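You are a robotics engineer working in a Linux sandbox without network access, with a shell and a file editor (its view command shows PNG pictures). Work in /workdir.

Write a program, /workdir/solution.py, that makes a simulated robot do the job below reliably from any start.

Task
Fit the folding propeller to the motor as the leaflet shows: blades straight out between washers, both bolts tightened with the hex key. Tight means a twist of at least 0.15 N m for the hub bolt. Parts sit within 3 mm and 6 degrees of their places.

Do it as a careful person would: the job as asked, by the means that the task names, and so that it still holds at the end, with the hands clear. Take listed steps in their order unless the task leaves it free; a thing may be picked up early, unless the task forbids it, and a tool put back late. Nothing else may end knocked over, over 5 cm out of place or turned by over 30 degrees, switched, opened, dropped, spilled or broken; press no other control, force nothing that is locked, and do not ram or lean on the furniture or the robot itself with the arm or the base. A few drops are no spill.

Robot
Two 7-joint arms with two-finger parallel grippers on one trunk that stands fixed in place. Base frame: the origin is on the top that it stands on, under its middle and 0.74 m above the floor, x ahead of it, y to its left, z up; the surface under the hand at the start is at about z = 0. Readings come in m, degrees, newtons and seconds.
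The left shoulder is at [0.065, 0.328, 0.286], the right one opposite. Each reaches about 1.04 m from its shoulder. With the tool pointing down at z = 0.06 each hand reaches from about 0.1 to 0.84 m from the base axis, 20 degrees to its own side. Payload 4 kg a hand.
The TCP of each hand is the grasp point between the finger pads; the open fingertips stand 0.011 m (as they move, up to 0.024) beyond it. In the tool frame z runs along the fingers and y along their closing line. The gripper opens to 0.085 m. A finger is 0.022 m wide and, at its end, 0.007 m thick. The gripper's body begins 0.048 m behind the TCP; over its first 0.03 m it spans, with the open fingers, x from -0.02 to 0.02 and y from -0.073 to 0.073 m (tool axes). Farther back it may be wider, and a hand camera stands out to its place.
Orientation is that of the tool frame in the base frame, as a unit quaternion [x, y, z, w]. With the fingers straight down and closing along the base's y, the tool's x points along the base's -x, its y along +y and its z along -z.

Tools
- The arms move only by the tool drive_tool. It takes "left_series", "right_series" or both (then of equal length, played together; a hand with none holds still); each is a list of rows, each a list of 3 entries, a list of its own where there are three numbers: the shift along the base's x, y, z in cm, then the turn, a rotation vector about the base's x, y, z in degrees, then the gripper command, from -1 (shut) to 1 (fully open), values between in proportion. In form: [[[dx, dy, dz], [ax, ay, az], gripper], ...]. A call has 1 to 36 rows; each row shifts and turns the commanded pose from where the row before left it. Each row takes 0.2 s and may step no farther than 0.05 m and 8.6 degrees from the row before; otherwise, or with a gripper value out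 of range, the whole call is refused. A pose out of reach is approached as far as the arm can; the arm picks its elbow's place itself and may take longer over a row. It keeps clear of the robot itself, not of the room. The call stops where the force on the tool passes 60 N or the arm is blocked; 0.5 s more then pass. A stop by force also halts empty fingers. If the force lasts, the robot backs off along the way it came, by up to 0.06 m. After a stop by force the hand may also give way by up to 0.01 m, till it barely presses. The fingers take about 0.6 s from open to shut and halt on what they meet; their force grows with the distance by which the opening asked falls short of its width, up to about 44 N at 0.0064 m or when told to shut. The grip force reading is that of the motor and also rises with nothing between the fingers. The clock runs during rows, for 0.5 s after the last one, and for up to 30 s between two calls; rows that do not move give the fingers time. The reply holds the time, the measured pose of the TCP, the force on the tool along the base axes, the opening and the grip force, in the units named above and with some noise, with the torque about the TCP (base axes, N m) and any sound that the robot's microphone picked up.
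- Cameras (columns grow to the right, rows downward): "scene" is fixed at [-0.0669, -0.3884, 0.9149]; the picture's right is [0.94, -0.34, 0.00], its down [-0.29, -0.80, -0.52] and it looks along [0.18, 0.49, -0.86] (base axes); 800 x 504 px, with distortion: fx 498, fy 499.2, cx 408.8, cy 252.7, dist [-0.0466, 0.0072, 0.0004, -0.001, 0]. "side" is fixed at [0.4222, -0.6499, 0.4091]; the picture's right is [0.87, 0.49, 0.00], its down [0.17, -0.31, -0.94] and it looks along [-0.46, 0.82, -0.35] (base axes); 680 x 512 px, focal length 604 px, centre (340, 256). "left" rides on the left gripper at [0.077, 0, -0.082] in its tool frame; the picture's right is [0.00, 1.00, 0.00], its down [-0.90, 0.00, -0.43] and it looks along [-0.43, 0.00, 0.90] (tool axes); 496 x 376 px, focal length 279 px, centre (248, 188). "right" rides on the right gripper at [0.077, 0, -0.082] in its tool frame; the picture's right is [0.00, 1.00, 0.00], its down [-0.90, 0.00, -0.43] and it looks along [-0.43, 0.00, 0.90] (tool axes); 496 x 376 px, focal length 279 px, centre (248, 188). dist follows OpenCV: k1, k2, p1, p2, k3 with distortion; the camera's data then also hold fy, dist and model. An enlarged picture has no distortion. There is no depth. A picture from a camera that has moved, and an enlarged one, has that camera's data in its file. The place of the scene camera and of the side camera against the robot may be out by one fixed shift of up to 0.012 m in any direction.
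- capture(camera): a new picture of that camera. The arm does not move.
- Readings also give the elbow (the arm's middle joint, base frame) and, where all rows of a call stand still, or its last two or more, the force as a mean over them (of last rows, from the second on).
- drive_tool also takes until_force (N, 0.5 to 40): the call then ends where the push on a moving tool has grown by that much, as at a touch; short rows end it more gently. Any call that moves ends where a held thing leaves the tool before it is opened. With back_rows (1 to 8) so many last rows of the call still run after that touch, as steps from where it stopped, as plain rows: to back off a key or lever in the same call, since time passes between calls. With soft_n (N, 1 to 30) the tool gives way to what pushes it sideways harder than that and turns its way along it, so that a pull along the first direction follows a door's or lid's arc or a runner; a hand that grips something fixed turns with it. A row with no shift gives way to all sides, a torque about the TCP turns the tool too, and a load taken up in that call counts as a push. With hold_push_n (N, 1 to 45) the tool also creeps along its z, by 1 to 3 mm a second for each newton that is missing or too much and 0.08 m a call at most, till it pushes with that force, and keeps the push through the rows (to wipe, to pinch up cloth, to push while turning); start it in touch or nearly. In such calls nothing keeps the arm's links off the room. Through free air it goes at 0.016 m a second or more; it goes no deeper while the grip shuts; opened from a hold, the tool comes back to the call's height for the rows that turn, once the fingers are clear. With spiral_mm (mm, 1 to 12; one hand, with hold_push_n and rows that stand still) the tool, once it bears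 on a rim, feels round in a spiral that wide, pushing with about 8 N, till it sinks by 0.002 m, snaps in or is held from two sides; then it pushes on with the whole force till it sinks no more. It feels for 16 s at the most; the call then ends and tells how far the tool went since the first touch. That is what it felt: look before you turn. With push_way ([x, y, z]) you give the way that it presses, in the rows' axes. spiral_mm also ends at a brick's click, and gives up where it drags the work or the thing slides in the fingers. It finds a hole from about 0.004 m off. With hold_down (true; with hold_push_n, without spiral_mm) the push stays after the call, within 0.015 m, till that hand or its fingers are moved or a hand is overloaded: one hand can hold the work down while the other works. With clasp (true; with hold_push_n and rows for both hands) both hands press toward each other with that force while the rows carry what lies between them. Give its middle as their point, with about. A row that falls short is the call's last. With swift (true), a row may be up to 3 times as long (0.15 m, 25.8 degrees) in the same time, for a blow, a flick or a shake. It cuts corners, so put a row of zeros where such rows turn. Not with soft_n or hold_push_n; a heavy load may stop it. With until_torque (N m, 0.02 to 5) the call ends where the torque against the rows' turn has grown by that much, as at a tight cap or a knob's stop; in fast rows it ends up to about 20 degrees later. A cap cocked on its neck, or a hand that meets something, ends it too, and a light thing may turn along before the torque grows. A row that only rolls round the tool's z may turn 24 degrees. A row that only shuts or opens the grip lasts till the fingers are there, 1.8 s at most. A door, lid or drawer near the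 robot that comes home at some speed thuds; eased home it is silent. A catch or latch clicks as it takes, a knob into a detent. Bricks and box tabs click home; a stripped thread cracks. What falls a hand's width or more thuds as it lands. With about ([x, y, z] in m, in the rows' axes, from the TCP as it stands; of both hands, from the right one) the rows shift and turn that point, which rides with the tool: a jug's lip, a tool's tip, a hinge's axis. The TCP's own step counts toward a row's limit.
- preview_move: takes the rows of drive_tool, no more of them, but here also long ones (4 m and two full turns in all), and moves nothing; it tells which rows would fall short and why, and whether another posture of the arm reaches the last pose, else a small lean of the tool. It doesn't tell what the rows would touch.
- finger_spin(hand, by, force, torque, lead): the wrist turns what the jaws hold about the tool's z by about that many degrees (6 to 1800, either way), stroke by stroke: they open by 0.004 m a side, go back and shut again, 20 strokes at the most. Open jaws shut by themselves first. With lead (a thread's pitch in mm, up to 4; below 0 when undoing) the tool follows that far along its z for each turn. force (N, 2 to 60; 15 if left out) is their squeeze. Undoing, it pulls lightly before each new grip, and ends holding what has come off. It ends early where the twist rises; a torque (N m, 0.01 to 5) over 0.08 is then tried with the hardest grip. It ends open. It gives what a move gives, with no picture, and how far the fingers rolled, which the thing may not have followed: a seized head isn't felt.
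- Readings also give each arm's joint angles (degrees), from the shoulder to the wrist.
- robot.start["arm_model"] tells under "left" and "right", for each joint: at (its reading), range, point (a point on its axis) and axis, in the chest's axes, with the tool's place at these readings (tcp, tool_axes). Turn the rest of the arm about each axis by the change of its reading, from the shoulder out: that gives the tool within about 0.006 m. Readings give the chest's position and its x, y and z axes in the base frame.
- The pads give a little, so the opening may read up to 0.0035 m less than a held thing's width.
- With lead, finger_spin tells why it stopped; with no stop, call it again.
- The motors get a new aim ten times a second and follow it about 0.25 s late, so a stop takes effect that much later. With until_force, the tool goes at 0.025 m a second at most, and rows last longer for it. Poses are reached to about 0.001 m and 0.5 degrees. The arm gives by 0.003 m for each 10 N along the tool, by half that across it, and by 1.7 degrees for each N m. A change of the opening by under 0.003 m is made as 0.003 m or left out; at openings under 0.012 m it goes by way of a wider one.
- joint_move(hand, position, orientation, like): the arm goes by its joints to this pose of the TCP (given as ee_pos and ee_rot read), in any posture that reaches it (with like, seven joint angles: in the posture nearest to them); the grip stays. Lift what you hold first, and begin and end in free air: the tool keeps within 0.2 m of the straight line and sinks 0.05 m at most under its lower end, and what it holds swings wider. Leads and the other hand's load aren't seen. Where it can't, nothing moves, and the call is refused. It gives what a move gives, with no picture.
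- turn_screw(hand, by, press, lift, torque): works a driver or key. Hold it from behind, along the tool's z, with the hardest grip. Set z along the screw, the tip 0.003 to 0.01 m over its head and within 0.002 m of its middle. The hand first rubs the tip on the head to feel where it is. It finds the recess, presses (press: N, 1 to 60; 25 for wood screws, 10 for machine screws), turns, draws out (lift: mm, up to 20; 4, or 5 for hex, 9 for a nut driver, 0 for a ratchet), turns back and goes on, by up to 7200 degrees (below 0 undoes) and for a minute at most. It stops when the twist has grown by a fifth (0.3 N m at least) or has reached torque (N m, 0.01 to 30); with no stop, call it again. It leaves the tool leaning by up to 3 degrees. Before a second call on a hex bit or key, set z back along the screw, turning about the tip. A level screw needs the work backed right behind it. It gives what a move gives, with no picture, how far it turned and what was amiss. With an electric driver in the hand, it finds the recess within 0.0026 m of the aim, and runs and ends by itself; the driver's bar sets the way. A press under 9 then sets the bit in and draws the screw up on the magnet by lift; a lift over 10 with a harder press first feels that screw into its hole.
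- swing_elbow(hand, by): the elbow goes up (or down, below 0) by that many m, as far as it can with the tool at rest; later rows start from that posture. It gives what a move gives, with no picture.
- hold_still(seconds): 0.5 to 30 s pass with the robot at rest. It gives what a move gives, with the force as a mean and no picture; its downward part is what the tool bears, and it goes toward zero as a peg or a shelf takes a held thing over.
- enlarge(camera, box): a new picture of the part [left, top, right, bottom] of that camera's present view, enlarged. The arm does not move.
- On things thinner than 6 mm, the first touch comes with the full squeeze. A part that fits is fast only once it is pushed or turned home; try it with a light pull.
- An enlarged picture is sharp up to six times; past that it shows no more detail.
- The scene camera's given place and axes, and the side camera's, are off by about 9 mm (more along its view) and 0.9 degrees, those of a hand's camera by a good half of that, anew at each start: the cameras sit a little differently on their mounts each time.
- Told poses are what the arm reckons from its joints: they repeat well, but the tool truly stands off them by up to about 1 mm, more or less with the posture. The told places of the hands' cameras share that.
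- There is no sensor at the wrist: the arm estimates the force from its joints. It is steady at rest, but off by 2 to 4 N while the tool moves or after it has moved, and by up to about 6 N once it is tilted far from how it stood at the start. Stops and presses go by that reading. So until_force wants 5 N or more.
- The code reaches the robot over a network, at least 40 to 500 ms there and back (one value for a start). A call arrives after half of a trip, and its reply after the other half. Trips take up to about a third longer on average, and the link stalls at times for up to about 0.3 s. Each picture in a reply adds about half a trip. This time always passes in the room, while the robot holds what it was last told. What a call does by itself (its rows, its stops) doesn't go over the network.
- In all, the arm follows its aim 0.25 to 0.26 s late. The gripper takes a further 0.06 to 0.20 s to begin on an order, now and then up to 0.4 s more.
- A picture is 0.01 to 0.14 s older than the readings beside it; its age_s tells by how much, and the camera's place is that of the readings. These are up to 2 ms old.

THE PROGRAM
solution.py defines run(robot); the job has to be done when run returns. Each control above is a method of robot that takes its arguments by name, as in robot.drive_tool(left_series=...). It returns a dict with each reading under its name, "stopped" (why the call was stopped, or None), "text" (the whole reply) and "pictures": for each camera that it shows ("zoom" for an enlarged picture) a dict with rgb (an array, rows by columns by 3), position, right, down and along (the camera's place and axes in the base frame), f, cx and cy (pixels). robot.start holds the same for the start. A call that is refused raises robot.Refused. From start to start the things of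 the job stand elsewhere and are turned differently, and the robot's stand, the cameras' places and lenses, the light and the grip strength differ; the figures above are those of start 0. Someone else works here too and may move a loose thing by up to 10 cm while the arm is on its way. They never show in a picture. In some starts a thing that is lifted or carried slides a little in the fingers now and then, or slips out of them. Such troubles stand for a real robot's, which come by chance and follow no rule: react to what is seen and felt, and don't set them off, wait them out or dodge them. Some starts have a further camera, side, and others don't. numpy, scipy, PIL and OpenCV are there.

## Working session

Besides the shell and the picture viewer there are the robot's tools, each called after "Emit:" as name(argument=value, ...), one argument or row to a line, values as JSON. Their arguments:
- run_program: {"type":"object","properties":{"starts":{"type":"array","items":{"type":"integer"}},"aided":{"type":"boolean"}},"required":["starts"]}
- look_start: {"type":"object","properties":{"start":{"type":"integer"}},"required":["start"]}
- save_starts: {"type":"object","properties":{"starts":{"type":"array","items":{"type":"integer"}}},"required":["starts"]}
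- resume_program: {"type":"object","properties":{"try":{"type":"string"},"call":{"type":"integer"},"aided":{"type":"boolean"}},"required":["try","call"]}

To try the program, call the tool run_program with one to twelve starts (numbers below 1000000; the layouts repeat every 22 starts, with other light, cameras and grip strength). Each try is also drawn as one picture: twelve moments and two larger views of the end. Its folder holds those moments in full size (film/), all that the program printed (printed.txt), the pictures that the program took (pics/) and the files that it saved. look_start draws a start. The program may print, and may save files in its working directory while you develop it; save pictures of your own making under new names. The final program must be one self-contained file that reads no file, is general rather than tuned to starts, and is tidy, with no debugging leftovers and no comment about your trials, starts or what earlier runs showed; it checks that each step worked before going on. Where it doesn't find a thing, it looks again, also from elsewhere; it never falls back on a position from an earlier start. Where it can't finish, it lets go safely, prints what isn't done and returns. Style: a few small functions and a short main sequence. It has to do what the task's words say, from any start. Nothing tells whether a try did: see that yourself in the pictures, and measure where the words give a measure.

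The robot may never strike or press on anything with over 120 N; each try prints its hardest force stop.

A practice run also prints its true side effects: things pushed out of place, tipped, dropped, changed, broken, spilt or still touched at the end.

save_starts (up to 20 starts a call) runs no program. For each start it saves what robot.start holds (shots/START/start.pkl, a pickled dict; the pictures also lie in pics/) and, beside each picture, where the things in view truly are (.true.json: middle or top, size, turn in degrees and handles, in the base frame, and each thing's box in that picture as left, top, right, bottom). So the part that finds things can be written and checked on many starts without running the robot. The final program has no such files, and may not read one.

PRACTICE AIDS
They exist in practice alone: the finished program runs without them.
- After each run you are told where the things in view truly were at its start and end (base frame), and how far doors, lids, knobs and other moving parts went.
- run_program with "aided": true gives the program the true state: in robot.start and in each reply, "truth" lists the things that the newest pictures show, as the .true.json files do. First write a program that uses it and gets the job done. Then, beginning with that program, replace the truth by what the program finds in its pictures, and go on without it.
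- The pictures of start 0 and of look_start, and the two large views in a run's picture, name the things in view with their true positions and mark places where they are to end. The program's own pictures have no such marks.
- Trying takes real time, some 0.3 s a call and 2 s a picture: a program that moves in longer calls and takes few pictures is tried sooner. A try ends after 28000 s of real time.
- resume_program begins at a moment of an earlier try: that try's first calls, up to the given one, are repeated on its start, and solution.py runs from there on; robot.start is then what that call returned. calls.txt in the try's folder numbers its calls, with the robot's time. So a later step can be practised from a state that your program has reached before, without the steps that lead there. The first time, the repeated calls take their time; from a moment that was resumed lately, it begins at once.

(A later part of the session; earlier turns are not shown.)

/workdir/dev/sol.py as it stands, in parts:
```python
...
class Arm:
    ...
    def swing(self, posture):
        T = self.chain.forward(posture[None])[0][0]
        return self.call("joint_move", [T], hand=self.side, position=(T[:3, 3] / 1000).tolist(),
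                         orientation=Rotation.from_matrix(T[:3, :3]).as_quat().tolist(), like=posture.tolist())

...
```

```bash
cd /workdir; ls runs/080_start21 | head; ls runs/080_start21/pics | wc -l; sed -n 1,5p runs/080_start21/calls.txt; cat dev/full.py; cat dev/res.sh; cat dev/dbg.py | head -150; ls dev
```

```text
calls.txt
film
film.png
pics
printed.txt
solution.py
430
1 1.3 s drive_tool
2 3.5 s drive_tool
3 3.8 s capture
4 5.3 s drive_tool
5 6.6 s hold_still
import sys,os; os.environ['OMP_NUM_THREADS']='1'; sys.path.insert(0,'/workdir/dev')
import sol,dbg,time; dbg.hook()
def run(robot):
    r=dbg.Counting(robot); sol.run(r); print('calls',r.n,'time',r.t,'cpu %.0f'%time.process_time())
#!/bin/bash
# res.sh folder step
cat > /workdir/solution.py <<EOT
import sys,os; os.environ['OMP_NUM_THREADS']='1'; sys.path.insert(0,'/workdir/dev')
import sol,dbg,time; dbg.hook()
def run(robot):
    dbg.resume(robot,'$1',$2)
EOT
grep "STEP $2" /workdir/runs/$1/trace.txt
"""Development hooks: overlays of matches, a trace, checkpoints."""
import sol,os,pickle,time,traceback
from sol import *
np.set_printoptions(precision=2,suppress=True,linewidth=170)
CAP=[1700]; N=[0]; R=[None]; QUIET=[0]; TRUTH={}
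def log(*a):
    with open('trace.txt','a') as f: print('[%d]'%(R[0].n if R[0] else 0),*a,file=f)
def overlay(view,shape,T,mask=None,im=None,col=(0,0,255),k=2):
    if im is None: im=cv2.resize(view.rgb[...,::-1].copy(),None,fx=k,fy=k,interpolation=cv2.INTER_LINEAR)
    rows=model_edges(view,shape,T,view.cover([]) if mask is None else mask)
    for u,v in (view.project(put(T,rows[:,:3]))+.5)*k-.5: cv2.circle(im,(int(round(u)),int(round(v))),1,col,-1)
    return im
def slim(view): return dict(rgb=view.rgb,camera=view.camera.copy(),f=view.focal,cx=view.centre[0]+.5,cy=view.centre[1]+.5,hand=view.hand)
def unslim(d):
    v=View(d,d['camera']); v.hand=d['hand']; return v
def dump(view,shape,T,hidden,text,**more):
    os.makedirs('dbg',exist_ok=True); N[0]+=1
    im=overlay(view,shape,T,view.cover([*view.hand,*hidden]))
    cv2.putText(im,'%d %s %s'%(N[0],shape.name,text),(5,28),0,1,(0,255,255),2)
    name='dbg/%03d_%s'%(N[0],shape.name.replace(' ','_'))
    cv2.imwrite(name+'.jpg',im,[cv2.IMWRITE_JPEG_QUALITY,85])
    pickle.dump(dict(view=slim(view),hidden=list(hidden),shape=shape.name,**more),open(name+'.pkl','wb'))
def near_truth(shape,T):
    if not R[0] or shape.points is None: return ''
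    c=put(T,shape.boxes[:,:3].mean(0) if 0 else (shape.points.max(0)+shape.points.min(0))/2)
    k={'washer':'washer','blade':'blade','clamp plate':'plate','bolt':'bolt','hex key':'key','held key':'key'}.get(shape.name)
    ts=[t for t in R[0].truth if k and k in t['name']]
    if not ts: return ''
    t=min(ts,key=lambda t:norm(1000*np.array(t['centre'])-c))
    return 'TRUE-seen %s yaw %.1f tilt %.1f'%((1000*np.array(t['centre'])-c).round(1),(t['yaw']-heading(T[:,0])+90)%180-90,t['tilt'])
_match=sol.match
def match(view,shape,guesses,reach,doubt,hidden=()):
    fit=_match(view,shape,guesses,reach,doubt,hidden)
    if view.focal>300 and not QUIET[0] and fit.seen>11:
        if shape is HELD_KEY: guesses=[guesses[10],*guesses]
        dump(view,shape,fit.pose,hidden,'q%.2f n%d'%(fit.quality,fit.seen),guesses=guesses,reach=reach,doubt=doubt,fit=tuple(fit))
        log('   #%d'%N[0],sys._getframe(1).f_code.co_name,shape.name,'q%.2f n%d'%(fit.quality,fit.seen),step_between(guesses[0],fit.pose).round(1),near_truth(shape,fit.pose))
    return fit
import sys
def describe(stop):
    T=stop.pose@inv(stop.grasp.in_hand); tilt=np.degrees(np.arcsin(T[2,0]))
    return f"{stop.arm.side[0]} m{stop.merit:.1f} t{tilt:.0f} yaw{heading(np.cross(T[:3,1],(0,0,1))):.0f} at {stop.pose[:3,3].round()}"
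def wrap(name,before=None,after=None,owner=sol):
    f=getattr(owner,name)
    def g(*a,**k):
        if before: before(*a,**k)
        try: r=f(*a,**k)
        except Trouble as e:
            if not getattr(e,'told',0): e.told=1; log('!! in',name,':',e)
            raise
        if after: after(r,*a,**k)
        return r
    setattr(owner,name,g)
def hook():
    sol.match=match
    _sf=sol.stray_fit
    def stray_fit(view,shape,pixel,solids):
        QUIET[0]+=1; r=_sf(view,shape,pixel,solids); QUIET[0]-=1
        if r[0]>.5 or view.focal>900:
            dump(view,shape,r[1],[],'like %.2f'%r[0],pixel=pixel,solids=solids,fit=r,truth=R[0].truth if R[0] else []); log('   #%d'%N[0],'stray',shape.name,'%.2f'%r[0],'f%.0f'%view.focal,r[1][:3,3].round(),'slant %.0f head %.0f'%(slant(r[1]),heading(r[1][:,2])),near_truth(shape,r[1]))
        return r
    sol.stray_fit=stray_fit
    _ft=sol.fallen_things
    def fallen_things(room,views,shape):
        N[0]+=1; n=N[0]; os.makedirs('dbg',exist_ok=True); pickle.dump((room,views,shape,R[0].truth),open('dbg/%03d_fallen.pkl'%n,'wb'))
        for q,T in _ft(room,views,shape):
            cv2.imwrite('dbg/%03d_fallen.jpg'%n,overlay(views[-1],shape,T)); log('   #%d fallen'%n,shape.name,'q%.2f'%q,len(views),T[:3,3].round(),'slant %.1f'%slant(T),near_truth(shape,T)); yield q,T
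    sol.fallen_things=fallen_things
    def things(r,room): log('things',[(t.shape.name[:5],*map(int,t.middle().round())) for t in room.things])
    wrap('survey',after=things); wrap('survey_tray',after=things)
    wrap('search',before=lambda room,s,n:log('search',s.name,n.round()),after=lambda r,room,*a:log('found',room.things[-1].middle().round(),'slant %.0f'%slant(room.things[-1].pose),near_truth(room.things[-1].shape,room.things[-1].pose)))
    wrap('pick',before=lambda room,t,s:log(' pick',t.shape.name,describe(s),'w',s.grasp.width,s.grasp.opening),after=lambda r,room,t,s:log('   gap %.1f'%s.arm.gap))
    wrap('plan_drag',after=lambda r,room,t:log(' drag',t.shape.name,r[0].side,t.middle().round(),r[3].round(),'tilt %.0f'%(180-slant(r[2]))))
    wrap('set_down',before=lambda room,s:log(' set',describe(s)))
    def fd(arm,depth): arm.z0=arm.aim[2,3]
    wrap('feel_down',before=fd,after=lambda r,arm,depth:log('   feel',r,'short %.1f'%(arm.tool[2,3]-arm.z0+depth),'F',arm.force.round(),'z %.1f'%arm.held[2,3] if arm.part else ''))
    wrap('turn_key',after=lambda r,arm,axis,*m,**k:(k or len(m)==1) and log('   turn',r,'yaw %.0f z %.1f'%(heading((inv(axis)@arm.held)[:,0]),arm.held[2,3]),'M %.2f'%arm.moment[2],'F',arm.force.round(),'gap %.1f'%arm.gap))
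    wrap('touch',after=lambda r,arm,place,*a:log('      off',(inv(place)@arm.held)[:2,3].round(1),'tip',arm.in_hand[:3,3].round(1),'sl %.1f'%slant(arm.held)))
    wrap('bears_twist',after=lambda r,arm,*a:log('  bears',r,'M %.2f'%arm.moment[2]))
    wrap('tighten',before=lambda arm,b,angle,axis,floor,top:log(' tighten',angle,axis[:2,3].round(1),'floor %.1f top %.1f'%(floor,top)),after=lambda r,arm,b,*a:log(' tight','True' if b.tight else 'firm' if b.firm else 'False'))
    wrap('vantage',after=lambda r,room,arm,m,T:distance(r,T)>1 and log('   aside %.0f'%distance(r,T)))
    for n in ('travel','get_ready','clear_away'): wrap(n)
    def begin(room,step):
        k=STEP[0]; STEP[0]+=1; save(room,str(k)); log('STEP',k,step.words,step.number,'t %.0f cpu %.0f'%(R[0].t,time.process_time()))
    for n in ('fit_part','key_round'): wrap(n,before=begin)
    wrap('route',after=lambda r,space,a,b,steady,spare:not r and log('   no route',steady,spare,a.round(),b.round()))
STEP=[0]
import copyreg
SH={s.name:s for s in [*vars(sol).values(),*MARKS.values()] if isinstance(s,Shape)}
def shape_named(n): return SH[n.replace('fallen key','lying key')]
copyreg.pickle(Shape,lambda s:(shape_named,(s.name,)))
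copyreg.pickle(View,lambda v:(unslim,(slim(v),)))
class Counting:
    """Counts calls so that a checkpoint knows where to resume."""
    def __init__(s,robot,n=0): s.r=robot; s.n=n; s.start=robot.start; s.Refused=robot.Refused; s.last=None; s.t=0; s.truth=[]; s.joints={}; R[0]=s
    def __getattr__(s,name):
        if name.startswith('__'): raise AttributeError(name)
        f=getattr(s.r,name)
        def g(**k):
            s.n+=1
            if s.n>CAP[0]: raise SystemError('dev cap')
            try: s.last=f(**k)
            except s.Refused as e: log('REFUSED',name,e,k.get('hand'),np.round(k.get('like',0)),'from',np.round(s.joints.get(k.get('hand'),0))); raise
            for side in ('left','right'): s.joints[side]=s.last.get(side+'_joint angles',s.joints.get(side))
            if s.last.get('pictures'): s.truth=s.last.get('truth',[])
            st=s.last['stopped']; s.t=s.last.get('time',s.t)
            if st and 'changed by as much' not in st and 'torque' not in st: log('STOPPED',name,st[:200])
            for line in s.last['text'].split('\n'):
                if any(w in line for w in ('sound','thud','crack','out of reach')): log('TEXT',line[:200])
            return s.last
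        return g
    def __reduce__(s): return (int,(s.n,))
def save(room,tag,**extra):
    pickle.dump((room,extra),open(f'state_{tag}.pkl','wb'))
def load(robot,path):
    room,extra=pickle.load(open(path,'rb')); r=Counting(robot,room.arms[0].robot)
    for arm in room.arms: arm.robot=r
    room.__dict__.setdefault('finds',[])
    for t in room.things: t.__dict__.setdefault('firm',t.tight)
    return room,extra
def resume(robot,folder,k):
    room,_=load(robot,'/workdir/runs/%s/state_%d.pkl'%(folder,k)); STEP[0]=k
    try: sol.work(room)
    except Trouble as e: print('NOT DONE',e)
    sol.clear_away(room)
_hook=hook
def hook():
    _hook()
    _bl=sol.best_lean; last={}
    def best_lean(views,shape,T): last['v']=views; last['T']=T; last['s']=shape; return _bl(views,shape,T)
    sol.best_lean=best_lean
    def lr(r,room,t):
        N[0]+=1; pickle.dump((last['v'],last['s'],last['T'],R[0].truth,t.pose,t.face_up),open('dbg/%03d_round.pkl'%N[0],'wb'))
        cv2.imwrite('dbg/%03d_round.jpg'%N[0],np.hstack([overlay(v,t.shape,t.pose,k=1) for v in last['v']]))
        log('   #%d round'%N[0],t.shape.name,len(last['v']),'face',t.face_up,'slant %.0f'%slant(t.pose),near_truth(t.shape,t.pose))
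    _lr=sol.look_round
    def look_round(room,t): QUIET[0]+=1; r=_lr(room,t); QUIET[0]-=1; lr(r,room,t)
    sol.look_round=look_round
_hook2=hook
def hook():
    _hook2()
    wrap('plan_swing',after=lambda r,room,b,g:log(' swing',r[0].side,'askew %.1f'%heading((inv(g)@b.pose)[:,0]),'tilt %.0f'%(180-slant(r[2][0]))))
    wrap('straighten',after=lambda r,room,b,g:log(' straightened',step_between(g,b.pose).round(1)))
    wrap('inspect',before=lambda room:log(' inspect'),after=lambda r,room:log(' inspected',sorted(t.step for t in room.things if t.step)))
_hook3=hook
def hook():
    _hook3()
    def sw(r,views,T):
        N[0]+=1; cv2.imwrite('dbg/%03d_swung.jpg'%N[0],np.hstack([overlay(v,BLADE,r.pose,v.cover(v.hand),k=1) for v in views]))
        log('   #%d swung q%.2f n%d'%(N[0],r.quality,r.seen),step_between(T,r.pose).round(1),near_truth(BLADE,r.pose))
__pycache__
arg.txt
b1.py
b2.py
b3.py
b4.py
b5.py
build.py
c1.py
c2.py
c3.py
c4.py
c5.py
c6.py
c7.py
c8.py
c9.py
cal8.npy
calL.npy
calR.npy
dbg.py
dr.py
drops.py
e1.py
e_tmp.py
ed.py
exp_bolt.py
fake.py
fallback1.py
fit.py
flip.py
full.py
fullstress.py
g1.py
k1.py
k2.py
k3.py
k4.py
k5.py
k6.py
kin.py
kk.sh
knock.py
ks.sh
l1.py
l2.py
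l3.py
l4.py
leaf.pkl
lib.py
m1.py
m2.py
motors.pkl
multistress.py
o1.py
o10.py
o11.py
o12.py
o13.py
o14.py
o15.py
o16.py
o17.py
o18.py
o19.py
o2.py
o20.py
o21.py
o22.py
o23.py
o24.py
o25.py
o26.py
o27.py
o28.py
o29.py
o3.py
o30.py
o31.py
o32.py
o33.py
o34.py
o35.py
o36.py
o37.py
o38.py
o4.py
o5.py
o6.py
o7.py
o8.py
o9.py
ov.py
p1.py
p2.py
p3.py
p4.py
p5.py
p6.py
r1.py
r2.py
res.sh
s1.py
s2.py
s3.py
s4.py
s5.py
s6.py
s7.py
sk.sh
sol.py
src
src_bak1
src_bak10
src_bak11
src_bak12
src_bak2
src_bak3
src_bak4
src_bak5
src_bak6
src_bak7
src_bak8
src_bak9
stress.py
t1.py
t2.py
t3.py
t4.py
t5.py
tr.py
tw.sh
v1.py
w1.py
x1.py
```

```bash
cd /workdir; ls runs/080_start21/pics | tr '\n' ' ' | cut -c1-3000; echo; awk '{print $1,$2,$4}' runs/080_start21/calls.txt | sed -n 380,1022p | sed 's/drive_tool/d/;s/joint_move/J/;s/capture/CAP/;s/enlarge/Z/' | awk '{printf "%s:%d%s ", $1,$2,$3}' | fold -w 200
```

```text
000_left.json 000_left.png 000_right.json 000_right.png 000_scene.json 000_scene.png 000_side.json 000_side.png 003_left.json 003_left.png 007_zoom.json 007_zoom.png 008_right.json 008_right.png 012_zoom.json 012_zoom.png 023_left.json 023_left.png 031_left.json 031_left.png 042_right.json 042_right.png 049_right.json 049_right.png 053_zoom.json 053_zoom.png 054_zoom.json 054_zoom.png 055_zoom.json 055_zoom.png 057_zoom.json 057_zoom.png 058_zoom.json 058_zoom.png 059_zoom.json 059_zoom.png 062_right.json 062_right.png 063_zoom.json 063_zoom.png 064_zoom.json 064_zoom.png 078_zoom.json 078_zoom.png 088_zoom.json 088_zoom.png 089_zoom.json 089_zoom.png 096_zoom.json 096_zoom.png 1022_left.json 1022_left.png 1024_left.json 1024_left.png 1026_left.json 1026_left.png 1028_left.json 1028_left.png 1035_left.json 1035_left.png 1040_left.json 1040_left.png 1048_right.json 1048_right.png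 1053_right.json 1053_right.png 105_zoom.json 105_zoom.png 1060_left.json 1060_left.png 1063_left.json 1063_left.png 1066_left.json 1066_left.png 1071_left.json 1071_left.png 1077_right.json 1077_right.png 1080_right.json 1080_right.png 1083_right.json 1083_right.png 1088_right.json 1088_right.png 117_zoom.json 117_zoom.png 118_zoom.json 118_zoom.png 125_zoom.json 125_zoom.png 138_zoom.json 138_zoom.png 149_zoom.json 149_zoom.png 150_zoom.json 150_zoom.png 157_zoom.json 157_zoom.png 163_zoom.json 163_zoom.png 175_zoom.json 175_zoom.png 176_zoom.json 176_zoom.png 183_zoom.json 183_zoom.png 193_zoom.json 193_zoom.png 203_zoom.json 203_zoom.png 204_zoom.json 204_zoom.png 210_zoom.json 210_zoom.png 216_zoom.json 216_zoom.png 228_zoom.json 228_zoom.png 229_zoom.json 229_zoom.png 235_zoom.json 235_zoom.png 238_zoom.json 238_zoom.png 245_zoom.json 245_zoom.png 246_zoom.json 246_zoom.png 251_zoom.json 251_zoom.png 256_zoom.json 256_zoom.png 269_zoom.json 269_zoom.png 270_zoom.json 270_zoom.png 276_zoom.json 276_zoom.png 281_zoom.json 281_zoom.png 286_zoom.json 286_zoom.png 288_zoom.json 288_zoom.png 291_zoom.json 291_zoom.png 302_zoom.json 302_zoom.png 317_zoom.json 317_zoom.png 322_zoom.json 322_zoom.png 324_zoom.json 324_zoom.png 333_zoom.json 333_zoom.png 347_zoom.json 347_zoom.png 362_zoom.json 362_zoom.png 363_zoom.json 363_zoom.png 369_zoom.json 369_zoom.png 373_zoom.json 373_zoom.png 375_zoom.json 375_zoom.png 387_zoom.json 387_zoom.png 391_zoom.json 391_zoom.png 402_zoom.json 402_zoom.png 403_zoom.json 403_zoom.png 409_zoom.json 409_zoom.png 412_zoom.json 412_zoom.png 414_zoom.json 414_zoom.png 416_zoom.json 416_zoom.png 422_zoom.json 422_zoom.png 433_zoom.json 433_zoom.png 435_zoom.json 435_zoom.png 437_zoom.json 437_zoom.png 445_zoom.json 445_zoom.png 459_left.json 459_left.png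 461_left.json 461_left.png 463_left.json 463_left.png 466_left.json 466_left.png 469_left.json 469_left.png 475_left.json 475_left.png 480_left.json 480_left.png 488_right.json 488_right.png 493_right.json 493_right.png 495_zoom.json 495_zoom.png 497_zoom.json 497_zoom.png 499_zoom.json 499_zoom.p

380:847J 381:851J 382:852d 383:852Z 384:854d 385:855Z 386:857d 387:858Z 388:861d 389:865d 390:866d 391:868d 392:870d 393:871d 394:872d 395:872Z 396:874d 397:876d 398:880d 399:881d 400:886d 401:888d 40
2:889d 403:891d 404:895J 405:900J 406:904J 407:909J 408:909CAP 409:911J 410:912CAP 411:917J 412:918CAP 413:924J 414:924CAP 415:927J 416:929J 417:929CAP 418:935J 419:938J 420:943J 421:947J 422:949J 423
:949CAP 424:953J 425:958J 426:962J 427:966J 428:966CAP 429:970J 430:972J 431:975J 432:978J 433:982J 434:985J 435:986CAP 436:990J 437:994J 438:998J 439:1002J 440:1003CAP 441:1007J 442:1007Z 443:1009J 4
44:1010Z 445:1012J 446:1012Z 447:1016J 448:1016Z 449:1019J 450:1021J 451:1022Z 452:1028J 453:1028Z 454:1031J 455:1034J 456:1037J 457:1040J 458:1042J 459:1044J 460:1046J 461:1048J 462:1050J 463:1051Z 4
64:1052d 465:1058J 466:1064J 467:1066J 468:1066Z 469:1069d 470:1073J 471:1078J 472:1085J 473:1085CAP 474:1088J 475:1088CAP 476:1092J 477:1093CAP 478:1098J 479:1098CAP 480:1103J 481:1104J 482:1105CAP 4
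83:1110J 484:1114J 485:1117J 486:1120J 487:1120CAP 488:1125J 489:1129J 490:1133J 491:1137J 492:1138CAP 493:1141J 494:1144J 495:1146J 496:1149J 497:1153J 498:1157J 499:1157CAP 500:1161J 501:1165J 502:1
170J 503:1174J 504:1174CAP 505:1178J 506:1178Z 507:1181J 508:1182Z 509:1184J 510:1185Z 511:1188J 512:1188Z 513:1191J 514:1194J 515:1197J 516:1200J 517:1204J 518:1208J 519:1208Z 520:1215J 521:1218J 522
:1223J 523:1227J 524:1227Z 525:1230J 526:1230Z 527:1234J 528:1234Z 529:1236d 530:1240J 531:1242J 532:1244J 533:1246J 534:1248J 535:1251J 536:1253J 537:1255J 538:1257J 539:1259J 540:1262J 541:1262Z 542
:1264d 543:1268J 544:1273J 545:1276J 546:1283J 547:1284CAP 548:1286J 549:1287CAP 550:1291J 551:1292CAP 552:1295J 553:1298J 554:1301J 555:1304J 556:1308J 557:1312J 558:1312CAP 559:1317J 560:1321J 561:1
325J 562:1329J 563:1330CAP 564:1333J 565:1336J 566:1338J 567:1341J 568:1345J 569:1349J 570:1349CAP 571:1353J 572:1357J 573:1362J 574:1366J 575:1366CAP 576:1370J 577:1370Z 578:1372J 579:1373Z 580:1375J
 581:1376Z 582:1379J 583:1379Z 584:1382J 585:1385J 586:1387J 587:1388Z 588:1395J 589:1397J 590:1398Z 591:1401J 592:1404J 593:1407J 594:1410J 595:1413J 596:1415J 597:1418J 598:1420J 599:1420Z 600:1423d
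 601:1427J 602:1432J 603:1434J 604:1434Z 605:1436d 606:1442J 607:1448J 608:1449CAP 609:1452J 610:1452CAP 611:1457J 612:1458CAP 613:1463J 614:1464CAP 615:1468J 616:1470J 617:1470CAP 618:1476J 619:1480J
 620:1483J 621:1486J 622:1487CAP 623:1491J 624:1495J 625:1500J 626:1504J 627:1504CAP 628:1508J 629:1511J 630:1513J 631:1516J 632:1520J 633:1524J 634:1524CAP 635:1529J 636:1533J 637:1537J 638:1541J 639
:1541CAP 640:1545J 641:1546Z 642:1548J 643:1548Z 644:1551J 645:1551Z 646:1554J 647:1555Z 648:1557J 649:1560J 650:1563J 651:1563Z 652:1568J 653:1571J 654:1572Z 655:1575J 656:1577J 657:1580J 658:1583J 6
59:1585J 660:1587J 661:1589J 662:1591J 663:1593J 664:1596J 665:1596Z 666:1598d 667:1600J 668:1602J 669:1604J 670:1606J 671:1608J 672:1610J 673:1613J 674:1615J 675:1619J 676:1621J 677:1621Z 678:1623d 6
79:1627J 680:1627CAP 681:1629J 682:1630CAP 683:1632J 684:1632CAP 685:1636J 686:1637CAP 687:1640J 688:1643J 689:1643CAP 690:1649J 691:1652J 692:1655J 693:1658J 694:1663J 695:1667J 696:1667CAP 697:1671J
 698:1676J 699:1680J 700:1684J 701:1684CAP 702:1687J 703:1690J 704:1692J 705:1695J 706:1699J 707:1703J 708:1703CAP 709:1708J 710:1712J 711:1716J 712:1720J 713:1721CAP 714:1725J 715:1725Z 716:1728J 717
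:1728Z 718:1731J 719:1731Z 720:1733J 721:1735J 722:1735Z 723:1738J 724:1741J 725:1743J 726:1743Z 727:1748J 728:1748Z 729:1751J 730:1754J 731:1757J 732:1759J 733:1762J 734:1764J 735:1766J 736:1768J 737
:1770J 738:1773J 739:1774Z 740:1776d 741:1777J 742:1779J 743:1785J 744:1791J 745:1791Z 746:1793d 747:1800J 748:1808J 749:1808CAP 750:1812J 751:1812CAP 752:1814J 753:1815CAP 754:1820J 755:1825J 756:182
5CAP 757:1829J 758:1832J 759:1835J 760:1837J 761:1837CAP 762:1844J 763:1849J 764:1851J 765:1853J 766:1855J 767:1857J 768:1857CAP 769:1862J 770:1866J 771:1870J 772:1875J 773:1875CAP 774:1878J 775:1881J
 776:1883J 777:1886J 778:1890J 779:1894J 780:1894CAP 781:1898J 782:1902J 783:1906J 784:1910J 785:1911CAP 786:1915J 787:1915Z 788:1918J 789:1918Z 790:1921J 791:1921Z 792:1923J 793:1925J 794:1925Z 795:1
928J 796:1931J 797:1931Z 798:1936J 799:1939J 800:1942J 801:1945J 802:1948J 803:1951J 804:1953J 805:1957J 806:1957Z 807:1959J 808:1960Z 809:1963J 810:1965J 811:1965Z 812:1967d 813:1969J 814:1972J 815:1
974J 816:1975J 817:1977J 818:1980J 819:1983J 820:1986J 821:1989J 822:1992J 823:1992Z 824:1996J 825:1999J 826:2001J 827:2004J 828:2007J 829:2010J 830:2012J 831:2014J 832:2016J 833:2017CAP 834:2019J 835
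:2019CAP 836:2023J 837:2023CAP 838:2028J 839:2028CAP 840:2032J 841:2035J 842:2035CAP 843:2040J 844:2043J 845:2045J 846:2048J 847:2051J 848:2055J 849:2055CAP 850:2059J 851:2064J 852:2068J 853:2072J 854
:2072CAP 855:2074d 856:2077J 857:2080J 858:2083J 859:2085J 860:2089J 861:2093J 862:2093CAP 863:2098J 864:2102J 865:2106J 866:2110J 867:2110CAP 868:2114J 869:2117J 870:2119J 871:2122J 872:2125J 873:212
7J 874:2129J 875:2131J 876:2133J 877:2135J 878:2136Z 879:2138J 880:2138Z 881:2142J 882:2142Z 883:2147J 884:2148Z 885:2150J 886:2153J 887:2156J 888:2156Z 889:2160J 890:2162J 891:2164J 892:2166J 893:216
9J 894:2172J 895:2175J 896:2178J 897:2181J 898:2181Z 899:2184J 900:2187J 901:2190J 902:2193J 903:2196J 904:2198J 905:2200J 906:2203J 907:2205J 908:2206Z 909:2208d 910:2211J 911:2213J 912:2215J 913:221
7J 914:2218J 915:2220J 916:2223J 917:2226J 918:2229J 919:2243d 920:2247J 921:2249J 922:2251J 923:2255J 924:2257J 925:2260J 926:2263J 927:2265d 928:2268d 929:2270d 930:2271d 931:2274d 932:2275d 933:227
8d 934:2280d 935:2283J 936:2286J 937:2286CAP 938:2288J 939:2289CAP 940:2292J 941:2292CAP 942:2297J 943:2297CAP 944:2302J 945:2304J 946:2307J 947:2310J 948:2313J 949:2316J 950:2316CAP 951:2321J 952:232
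6J 953:2331J 954:2335J 955:2335CAP 956:2337d 957:2340J 958:2343J 959:2346J 960:2348J 961:2352J 962:2356J 963:2356CAP 964:2361J 965:2365J 966:2369J 967:2373J 968:2373CAP 969:2377J 970:2380J 971:2383J 9
72:2385J 973:2388J 974:2389CAP 975:2393J 976:2398J 977:2398CAP 978:2402J 979:2406J 980:2407CAP 981:2411J 982:2415J 983:2419J 984:2423J 985:2423CAP 986:2427J 987:2430J 988:2433J 989:2436J 990:2439J 991
:2440CAP 992:2444J 993:2448J 994:2448CAP 995:2451J 996:2454J 997:2454CAP 998:2458J 999:2462J 1000:2465J 1001:2469J 1002:2469CAP 1003:2474J 1004:2478J 1005:2481J 1006:2484J 
```

```bash
cd /workdir; cat > dev/sheet.py <<'E'
import sys,glob,cv2,numpy as np,os
d,a,b=sys.argv[1],int(sys.argv[2]),int(sys.argv[3]); W=int(sys.argv[4]) if len(sys.argv)>4 else 5
fs=sorted((int(os.path.basename(f).split('_')[0]),f) for f in glob.glob(f'/workdir/runs/{d}/pics/*.png'))
ims=[]
for n,f in fs:
    if a<=n<=b:
        im=cv2.resize(cv2.imread(f),(320,243)); cv2.putText(im,os.path.basename(f)[:-4],(3,16),0,.55,(0,255,255),2); ims.append(im)
while len(ims)%W: ims.append(ims[0]*0)
cv2.imwrite('/tmp/sheet.png',np.vstack([np.hstack(ims[i:i+W]) for i in range(0,len(ims),W)]))
print(len(ims))
E
python3 dev/sheet.py 080_start21 400 530; awk '{print $1,$2,$4}' runs/080_start21/calls.txt | sed -n 330,410p | sed 's/drive_tool/d/;s/joint_move/J/;s/capture/CAP/;s/enlarge/Z/' | awk '{printf "%s:%d%s ", $1,$2,$3}' | fold -w 200
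```

```text
30
330:751J 331:753J 332:756J 333:758J 334:760J 335:762J 336:764J 337:766J 338:768J 339:769Z 340:772d 341:775J 342:778J 343:778Z 344:780d 345:781d 346:784d 347:786d 348:787d 349:789d 350:792J 351:794J 35
2:796d 353:797Z 354:797Z 355:799d 356:801d 357:802d 358:804d 359:805d 360:806Z 361:807d 362:810J 363:810Z 364:813J 365:813Z 366:817J 367:818Z 368:822d 369:825J 370:828J 371:830J 372:831Z 373:832d 374:
833d 375:836d 376:838d 377:839d 378:842J 379:844J 380:847J 381:851J 382:852d 383:852Z 384:854d 385:855Z 386:857d 387:858Z 388:861d 389:865d 390:866d 391:868d 392:870d 393:871d 394:872d 395:872Z 396:87
4d 397:876d 398:880d 399:881d 400:886d 401:888d 402:889d 403:891d 404:895J 405:900J 406:904J 407:909J 408:909CAP 409:911J 410:912CAP 
```

View /tmp/sheet.png

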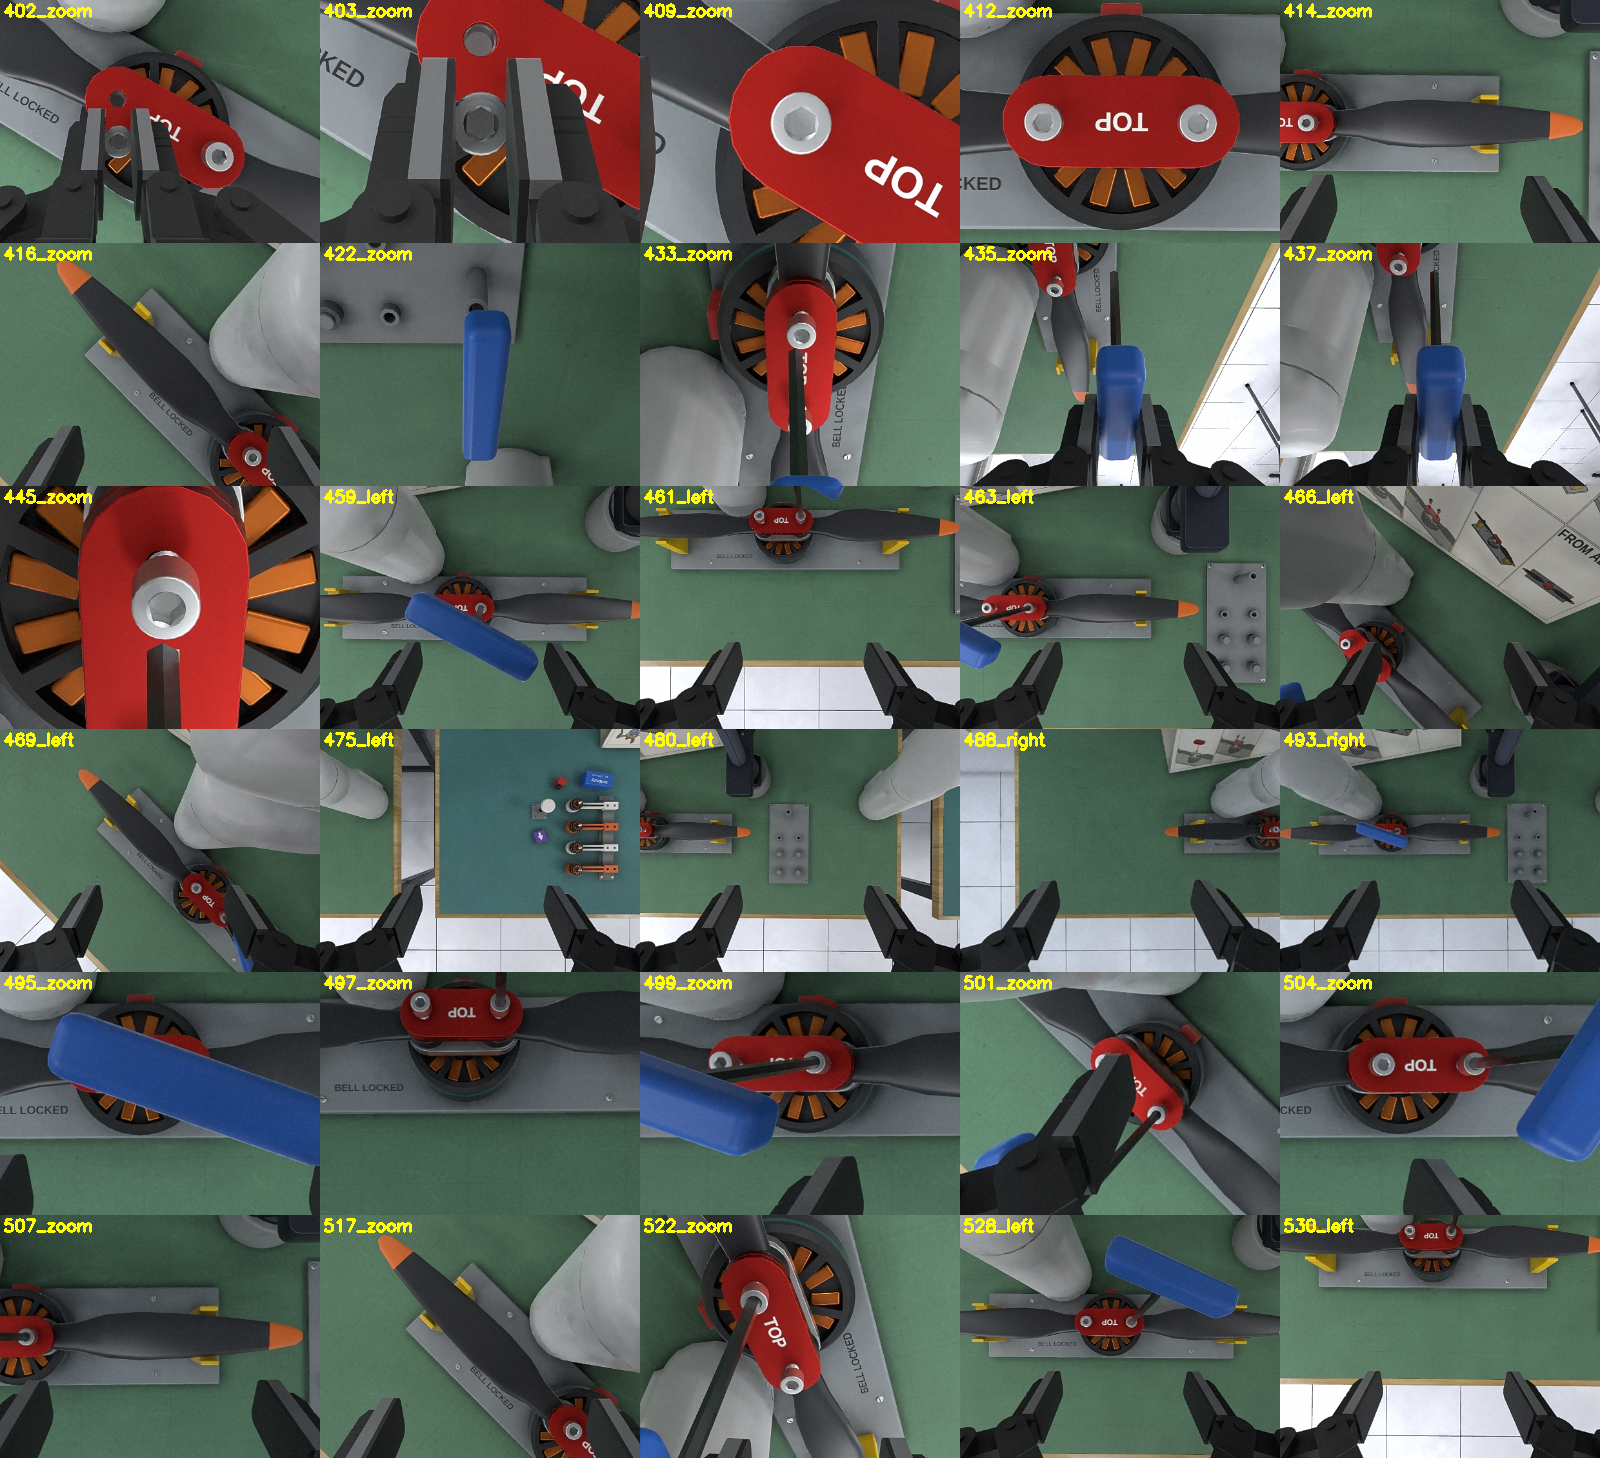

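```bash
cd /workdir; awk '{print $1,$2,$4}' runs/080_start156/calls.txt | sed -n 215,800p | sed 's/drive_tool/d/;s/joint_move/J/;s/capture/CAP/;s/enlarge/Z/' | awk '{printf "%s:%d%s ", $1,$2,$3}' | sed 's/[0-9]*:[0-9]*J //g' | fold -w 200; ls runs/080_start156/pics/*.png | xargs -n1 basename | sort -n | tr '\n' ' ' | sed 's/.png//g;s/_zoom//g'; python3 dev/sheet.py 080_start156 270 520 7
```

```text
215:489Z 219:508Z 220:509d 221:511d 222:513d 223:516d 224:517d 225:518d 226:520d 230:537CAP 231:538Z 232:541Z 234:545Z 236:549Z 246:574Z 247:576d 248:577d 249:581d 250:582d 251:584d 252:586d 255:595d 
258:608CAP 259:608Z 260:609Z 261:610Z 262:612Z 263:613Z 264:614Z 265:615Z 266:615Z 267:616Z 268:618Z 270:623CAP 271:623Z 272:624Z 273:625Z 274:626Z 275:626Z 276:627Z 277:628Z 278:629Z 279:630Z 280:630
Z 281:631Z 284:637CAP 285:637Z 286:639Z 287:640Z 288:642Z 289:643Z 290:644Z 291:645Z 292:646Z 293:650Z 294:651Z 298:667CAP 299:668Z 300:670Z 301:671Z 302:672Z 303:675Z 304:676Z 305:677Z 306:679Z 307:6
81Z 308:681Z 309:685Z 310:686Z 312:691Z 314:697Z 315:702d 320:724d 321:728d 322:731d 323:732d 324:736d 325:737d 326:738d 327:740d 329:742CAP 330:743Z 331:743Z 332:745Z 333:745Z 334:747Z 335:748Z 336:7
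48Z 337:749Z 338:751Z 339:752Z 342:758CAP 343:758Z 344:759Z 345:760Z 346:761Z 347:764Z 348:766Z 349:766Z 350:770Z 351:771Z 355:786CAP 356:786Z 357:787Z 359:792Z 361:798Z 362:803d 369:826d 370:830d 371
:833d 372:834d 373:837d 374:838d 375:840d 376:842d 378:844CAP 379:845Z 380:846Z 381:847Z 382:848Z 383:851Z 384:852Z 385:853Z 386:854Z 387:857Z 388:857Z 390:860CAP 391:861Z 392:862Z 396:879Z 399:887Z 4
00:891d 408:919d 409:922d 410:925d 411:926d 412:930d 413:931d 414:933d 415:935d 417:937CAP 418:937Z 419:938Z 424:958Z 426:964Z 429:974CAP 430:975Z 431:978Z 433:982Z 435:989Z 436:994d 441:1017d 442:102
0d 443:1022d 444:1023d 445:1026d 446:1027d 447:1029d 448:1031d 450:1034CAP 451:1034Z 452:1036Z 456:1055Z 458:1062Z 459:1065d 468:1089Z 469:1091d 470:1092d 471:1096d 472:1097d 473:1100d 474:1102d 480:1
119d 481:1119Z 482:1119Z 483:1121d 484:1123d 485:1124d 486:1126d 487:1127d 488:1127Z 489:1132d 491:1136CAP 492:1137Z 493:1140Z 495:1145Z 497:1149Z 499:1153Z 501:1161CAP 502:1161Z 503:1165Z 505:1170Z 5
07:1174Z 509:1178Z 511:1185CAP 512:1186Z 513:1190Z 515:1195Z 517:1199Z 519:1203Z 521:1211CAP 522:1211Z 523:1215Z 525:1220Z 527:1224Z 529:1228Z 531:1236CAP 532:1236Z 533:1240Z 535:1244Z 537:1248Z 539:1
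252Z 541:1260CAP 542:1260Z 543:1264Z 545:1270Z 547:1273Z 549:1277Z 551:1285CAP 552:1285Z 553:1288Z 555:1293Z 557:1296Z 559:1301Z 561:1308CAP 562:1308Z 563:1312Z 565:1316Z 567:1320Z 569:1324Z 571:1331C
AP 572:1331Z 573:1335Z 575:1340Z 577:1345Z 579:1348Z 581:1355CAP 582:1356Z 583:1359Z 585:1364Z 587:1368Z 589:1372Z 591:1379CAP 592:1379Z 593:1382Z 595:1387Z 597:1390Z 599:1394Z 603:1411CAP 604:1411Z 6
05:1414Z 609:1431Z 611:1435Z 613:1439Z 615:1445CAP 616:1446Z 617:1448Z 619:1453Z 621:1457Z 623:1461Z 625:1467CAP 626:1468Z 627:1470Z 629:1475Z 631:1478Z 633:1482Z 637:1499CAP 638:1499Z 639:1502Z 642:1
517Z 644:1521Z 646:1528Z 648:1535CAP 649:1535Z 650:1537Z 652:1542Z 654:1545Z 656:1548Z 658:1555CAP 659:1555Z 660:1558Z 669:1581Z 671:1584Z 673:1590Z 676:1599CAP 677:1600Z 678:1602Z 687:1623Z 689:1627Z
 691:1631Z 693:1638CAP 694:1638Z 695:1641Z 697:1647Z 699:1653Z 706:1675Z 711:1697CAP 712:1698Z 713:1700Z 716:1708Z 718:1714Z 721:1721Z 724:1731CAP 725:1731Z 726:1734Z 729:1740Z 731:1743Z 734:1749Z 738
:1761CAP 739:1761Z 740:1764Z 742:1768Z 744:1771Z 747:1777Z 750:1786CAP 751:1787Z 752:1789Z 761:1813Z 763:1816Z 765:1820Z 767:1828CAP 768:1828Z 769:1830Z 771:1836Z 773:1842Z 776:1848Z 786:1873CAP 787:1
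874Z 788:1876Z 790:1882Z 792:1886Z 794:1890Z 000_left 000_right 000_scene 000_side 003_left 007 008_right 011 021_left 028_left 040_right 047_right 050 051 052 053 055 056 057 059 060 061 064_right 065 066 081 093 094 101 114 125_right 126 127 128 132 139 155_right 156 157 161 165 176 177 184 195 210 211 217 223 235 236 242 256 260 272_right 273 274 277 279 290 303_left 304 305 306 307 308 309 310 311 312 313 315_left 316 317 318 319 320 321 322 323 324 325 326 329_left 330 331 332 334 335 336 337 338 339 340 344_left 345 346 347 348 349 351 352 353 354 355 356 357 359 361 377_left 378 379 380 381 382 383 384 385 386 387 391_left 392 393 394 395 396 397 398 399 400 404_left 405 406 408 411 429_left 430 431 432 433 434 435 436 437 438 439 441_left 442 443 447 451 470_left 471 472 477 479 482_left 483 484 486 489 504_left 505 506 511 513 523 537 538 544 547_right 548 549 551 553 555 558_right 559 560 562 564 566 568_right 569 570 572 574 576 578_right 579 580 582 585 587 589_right 590 591 593 595 597 599_right 600 601 603 605 607 609_right 610 611 614 616 618 620_right 621 622 624 626 628 630_right 631 632 634 636 638 640_right 641 642 645 647 649 651_right 652 653 655 657 659 663_right 664 665 669 671 674 676_right 677 678 680 682 684 686_right 687 688 690 692 694 698_right 699 700 704 706 708 710_right 711 712 714 716 718 720_right 721 722 731 733 735 739_left 740 741 750 752 754 756_right 757 758 760 762 769 775_left 776 777 780 782 785 788_left 789 790 793 795 798 802_left 803 804 806 808 812 815_left 816 817 826 828 830 832_right 833 834 836 838 841 852_left 853 854 856 858 860 112
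```

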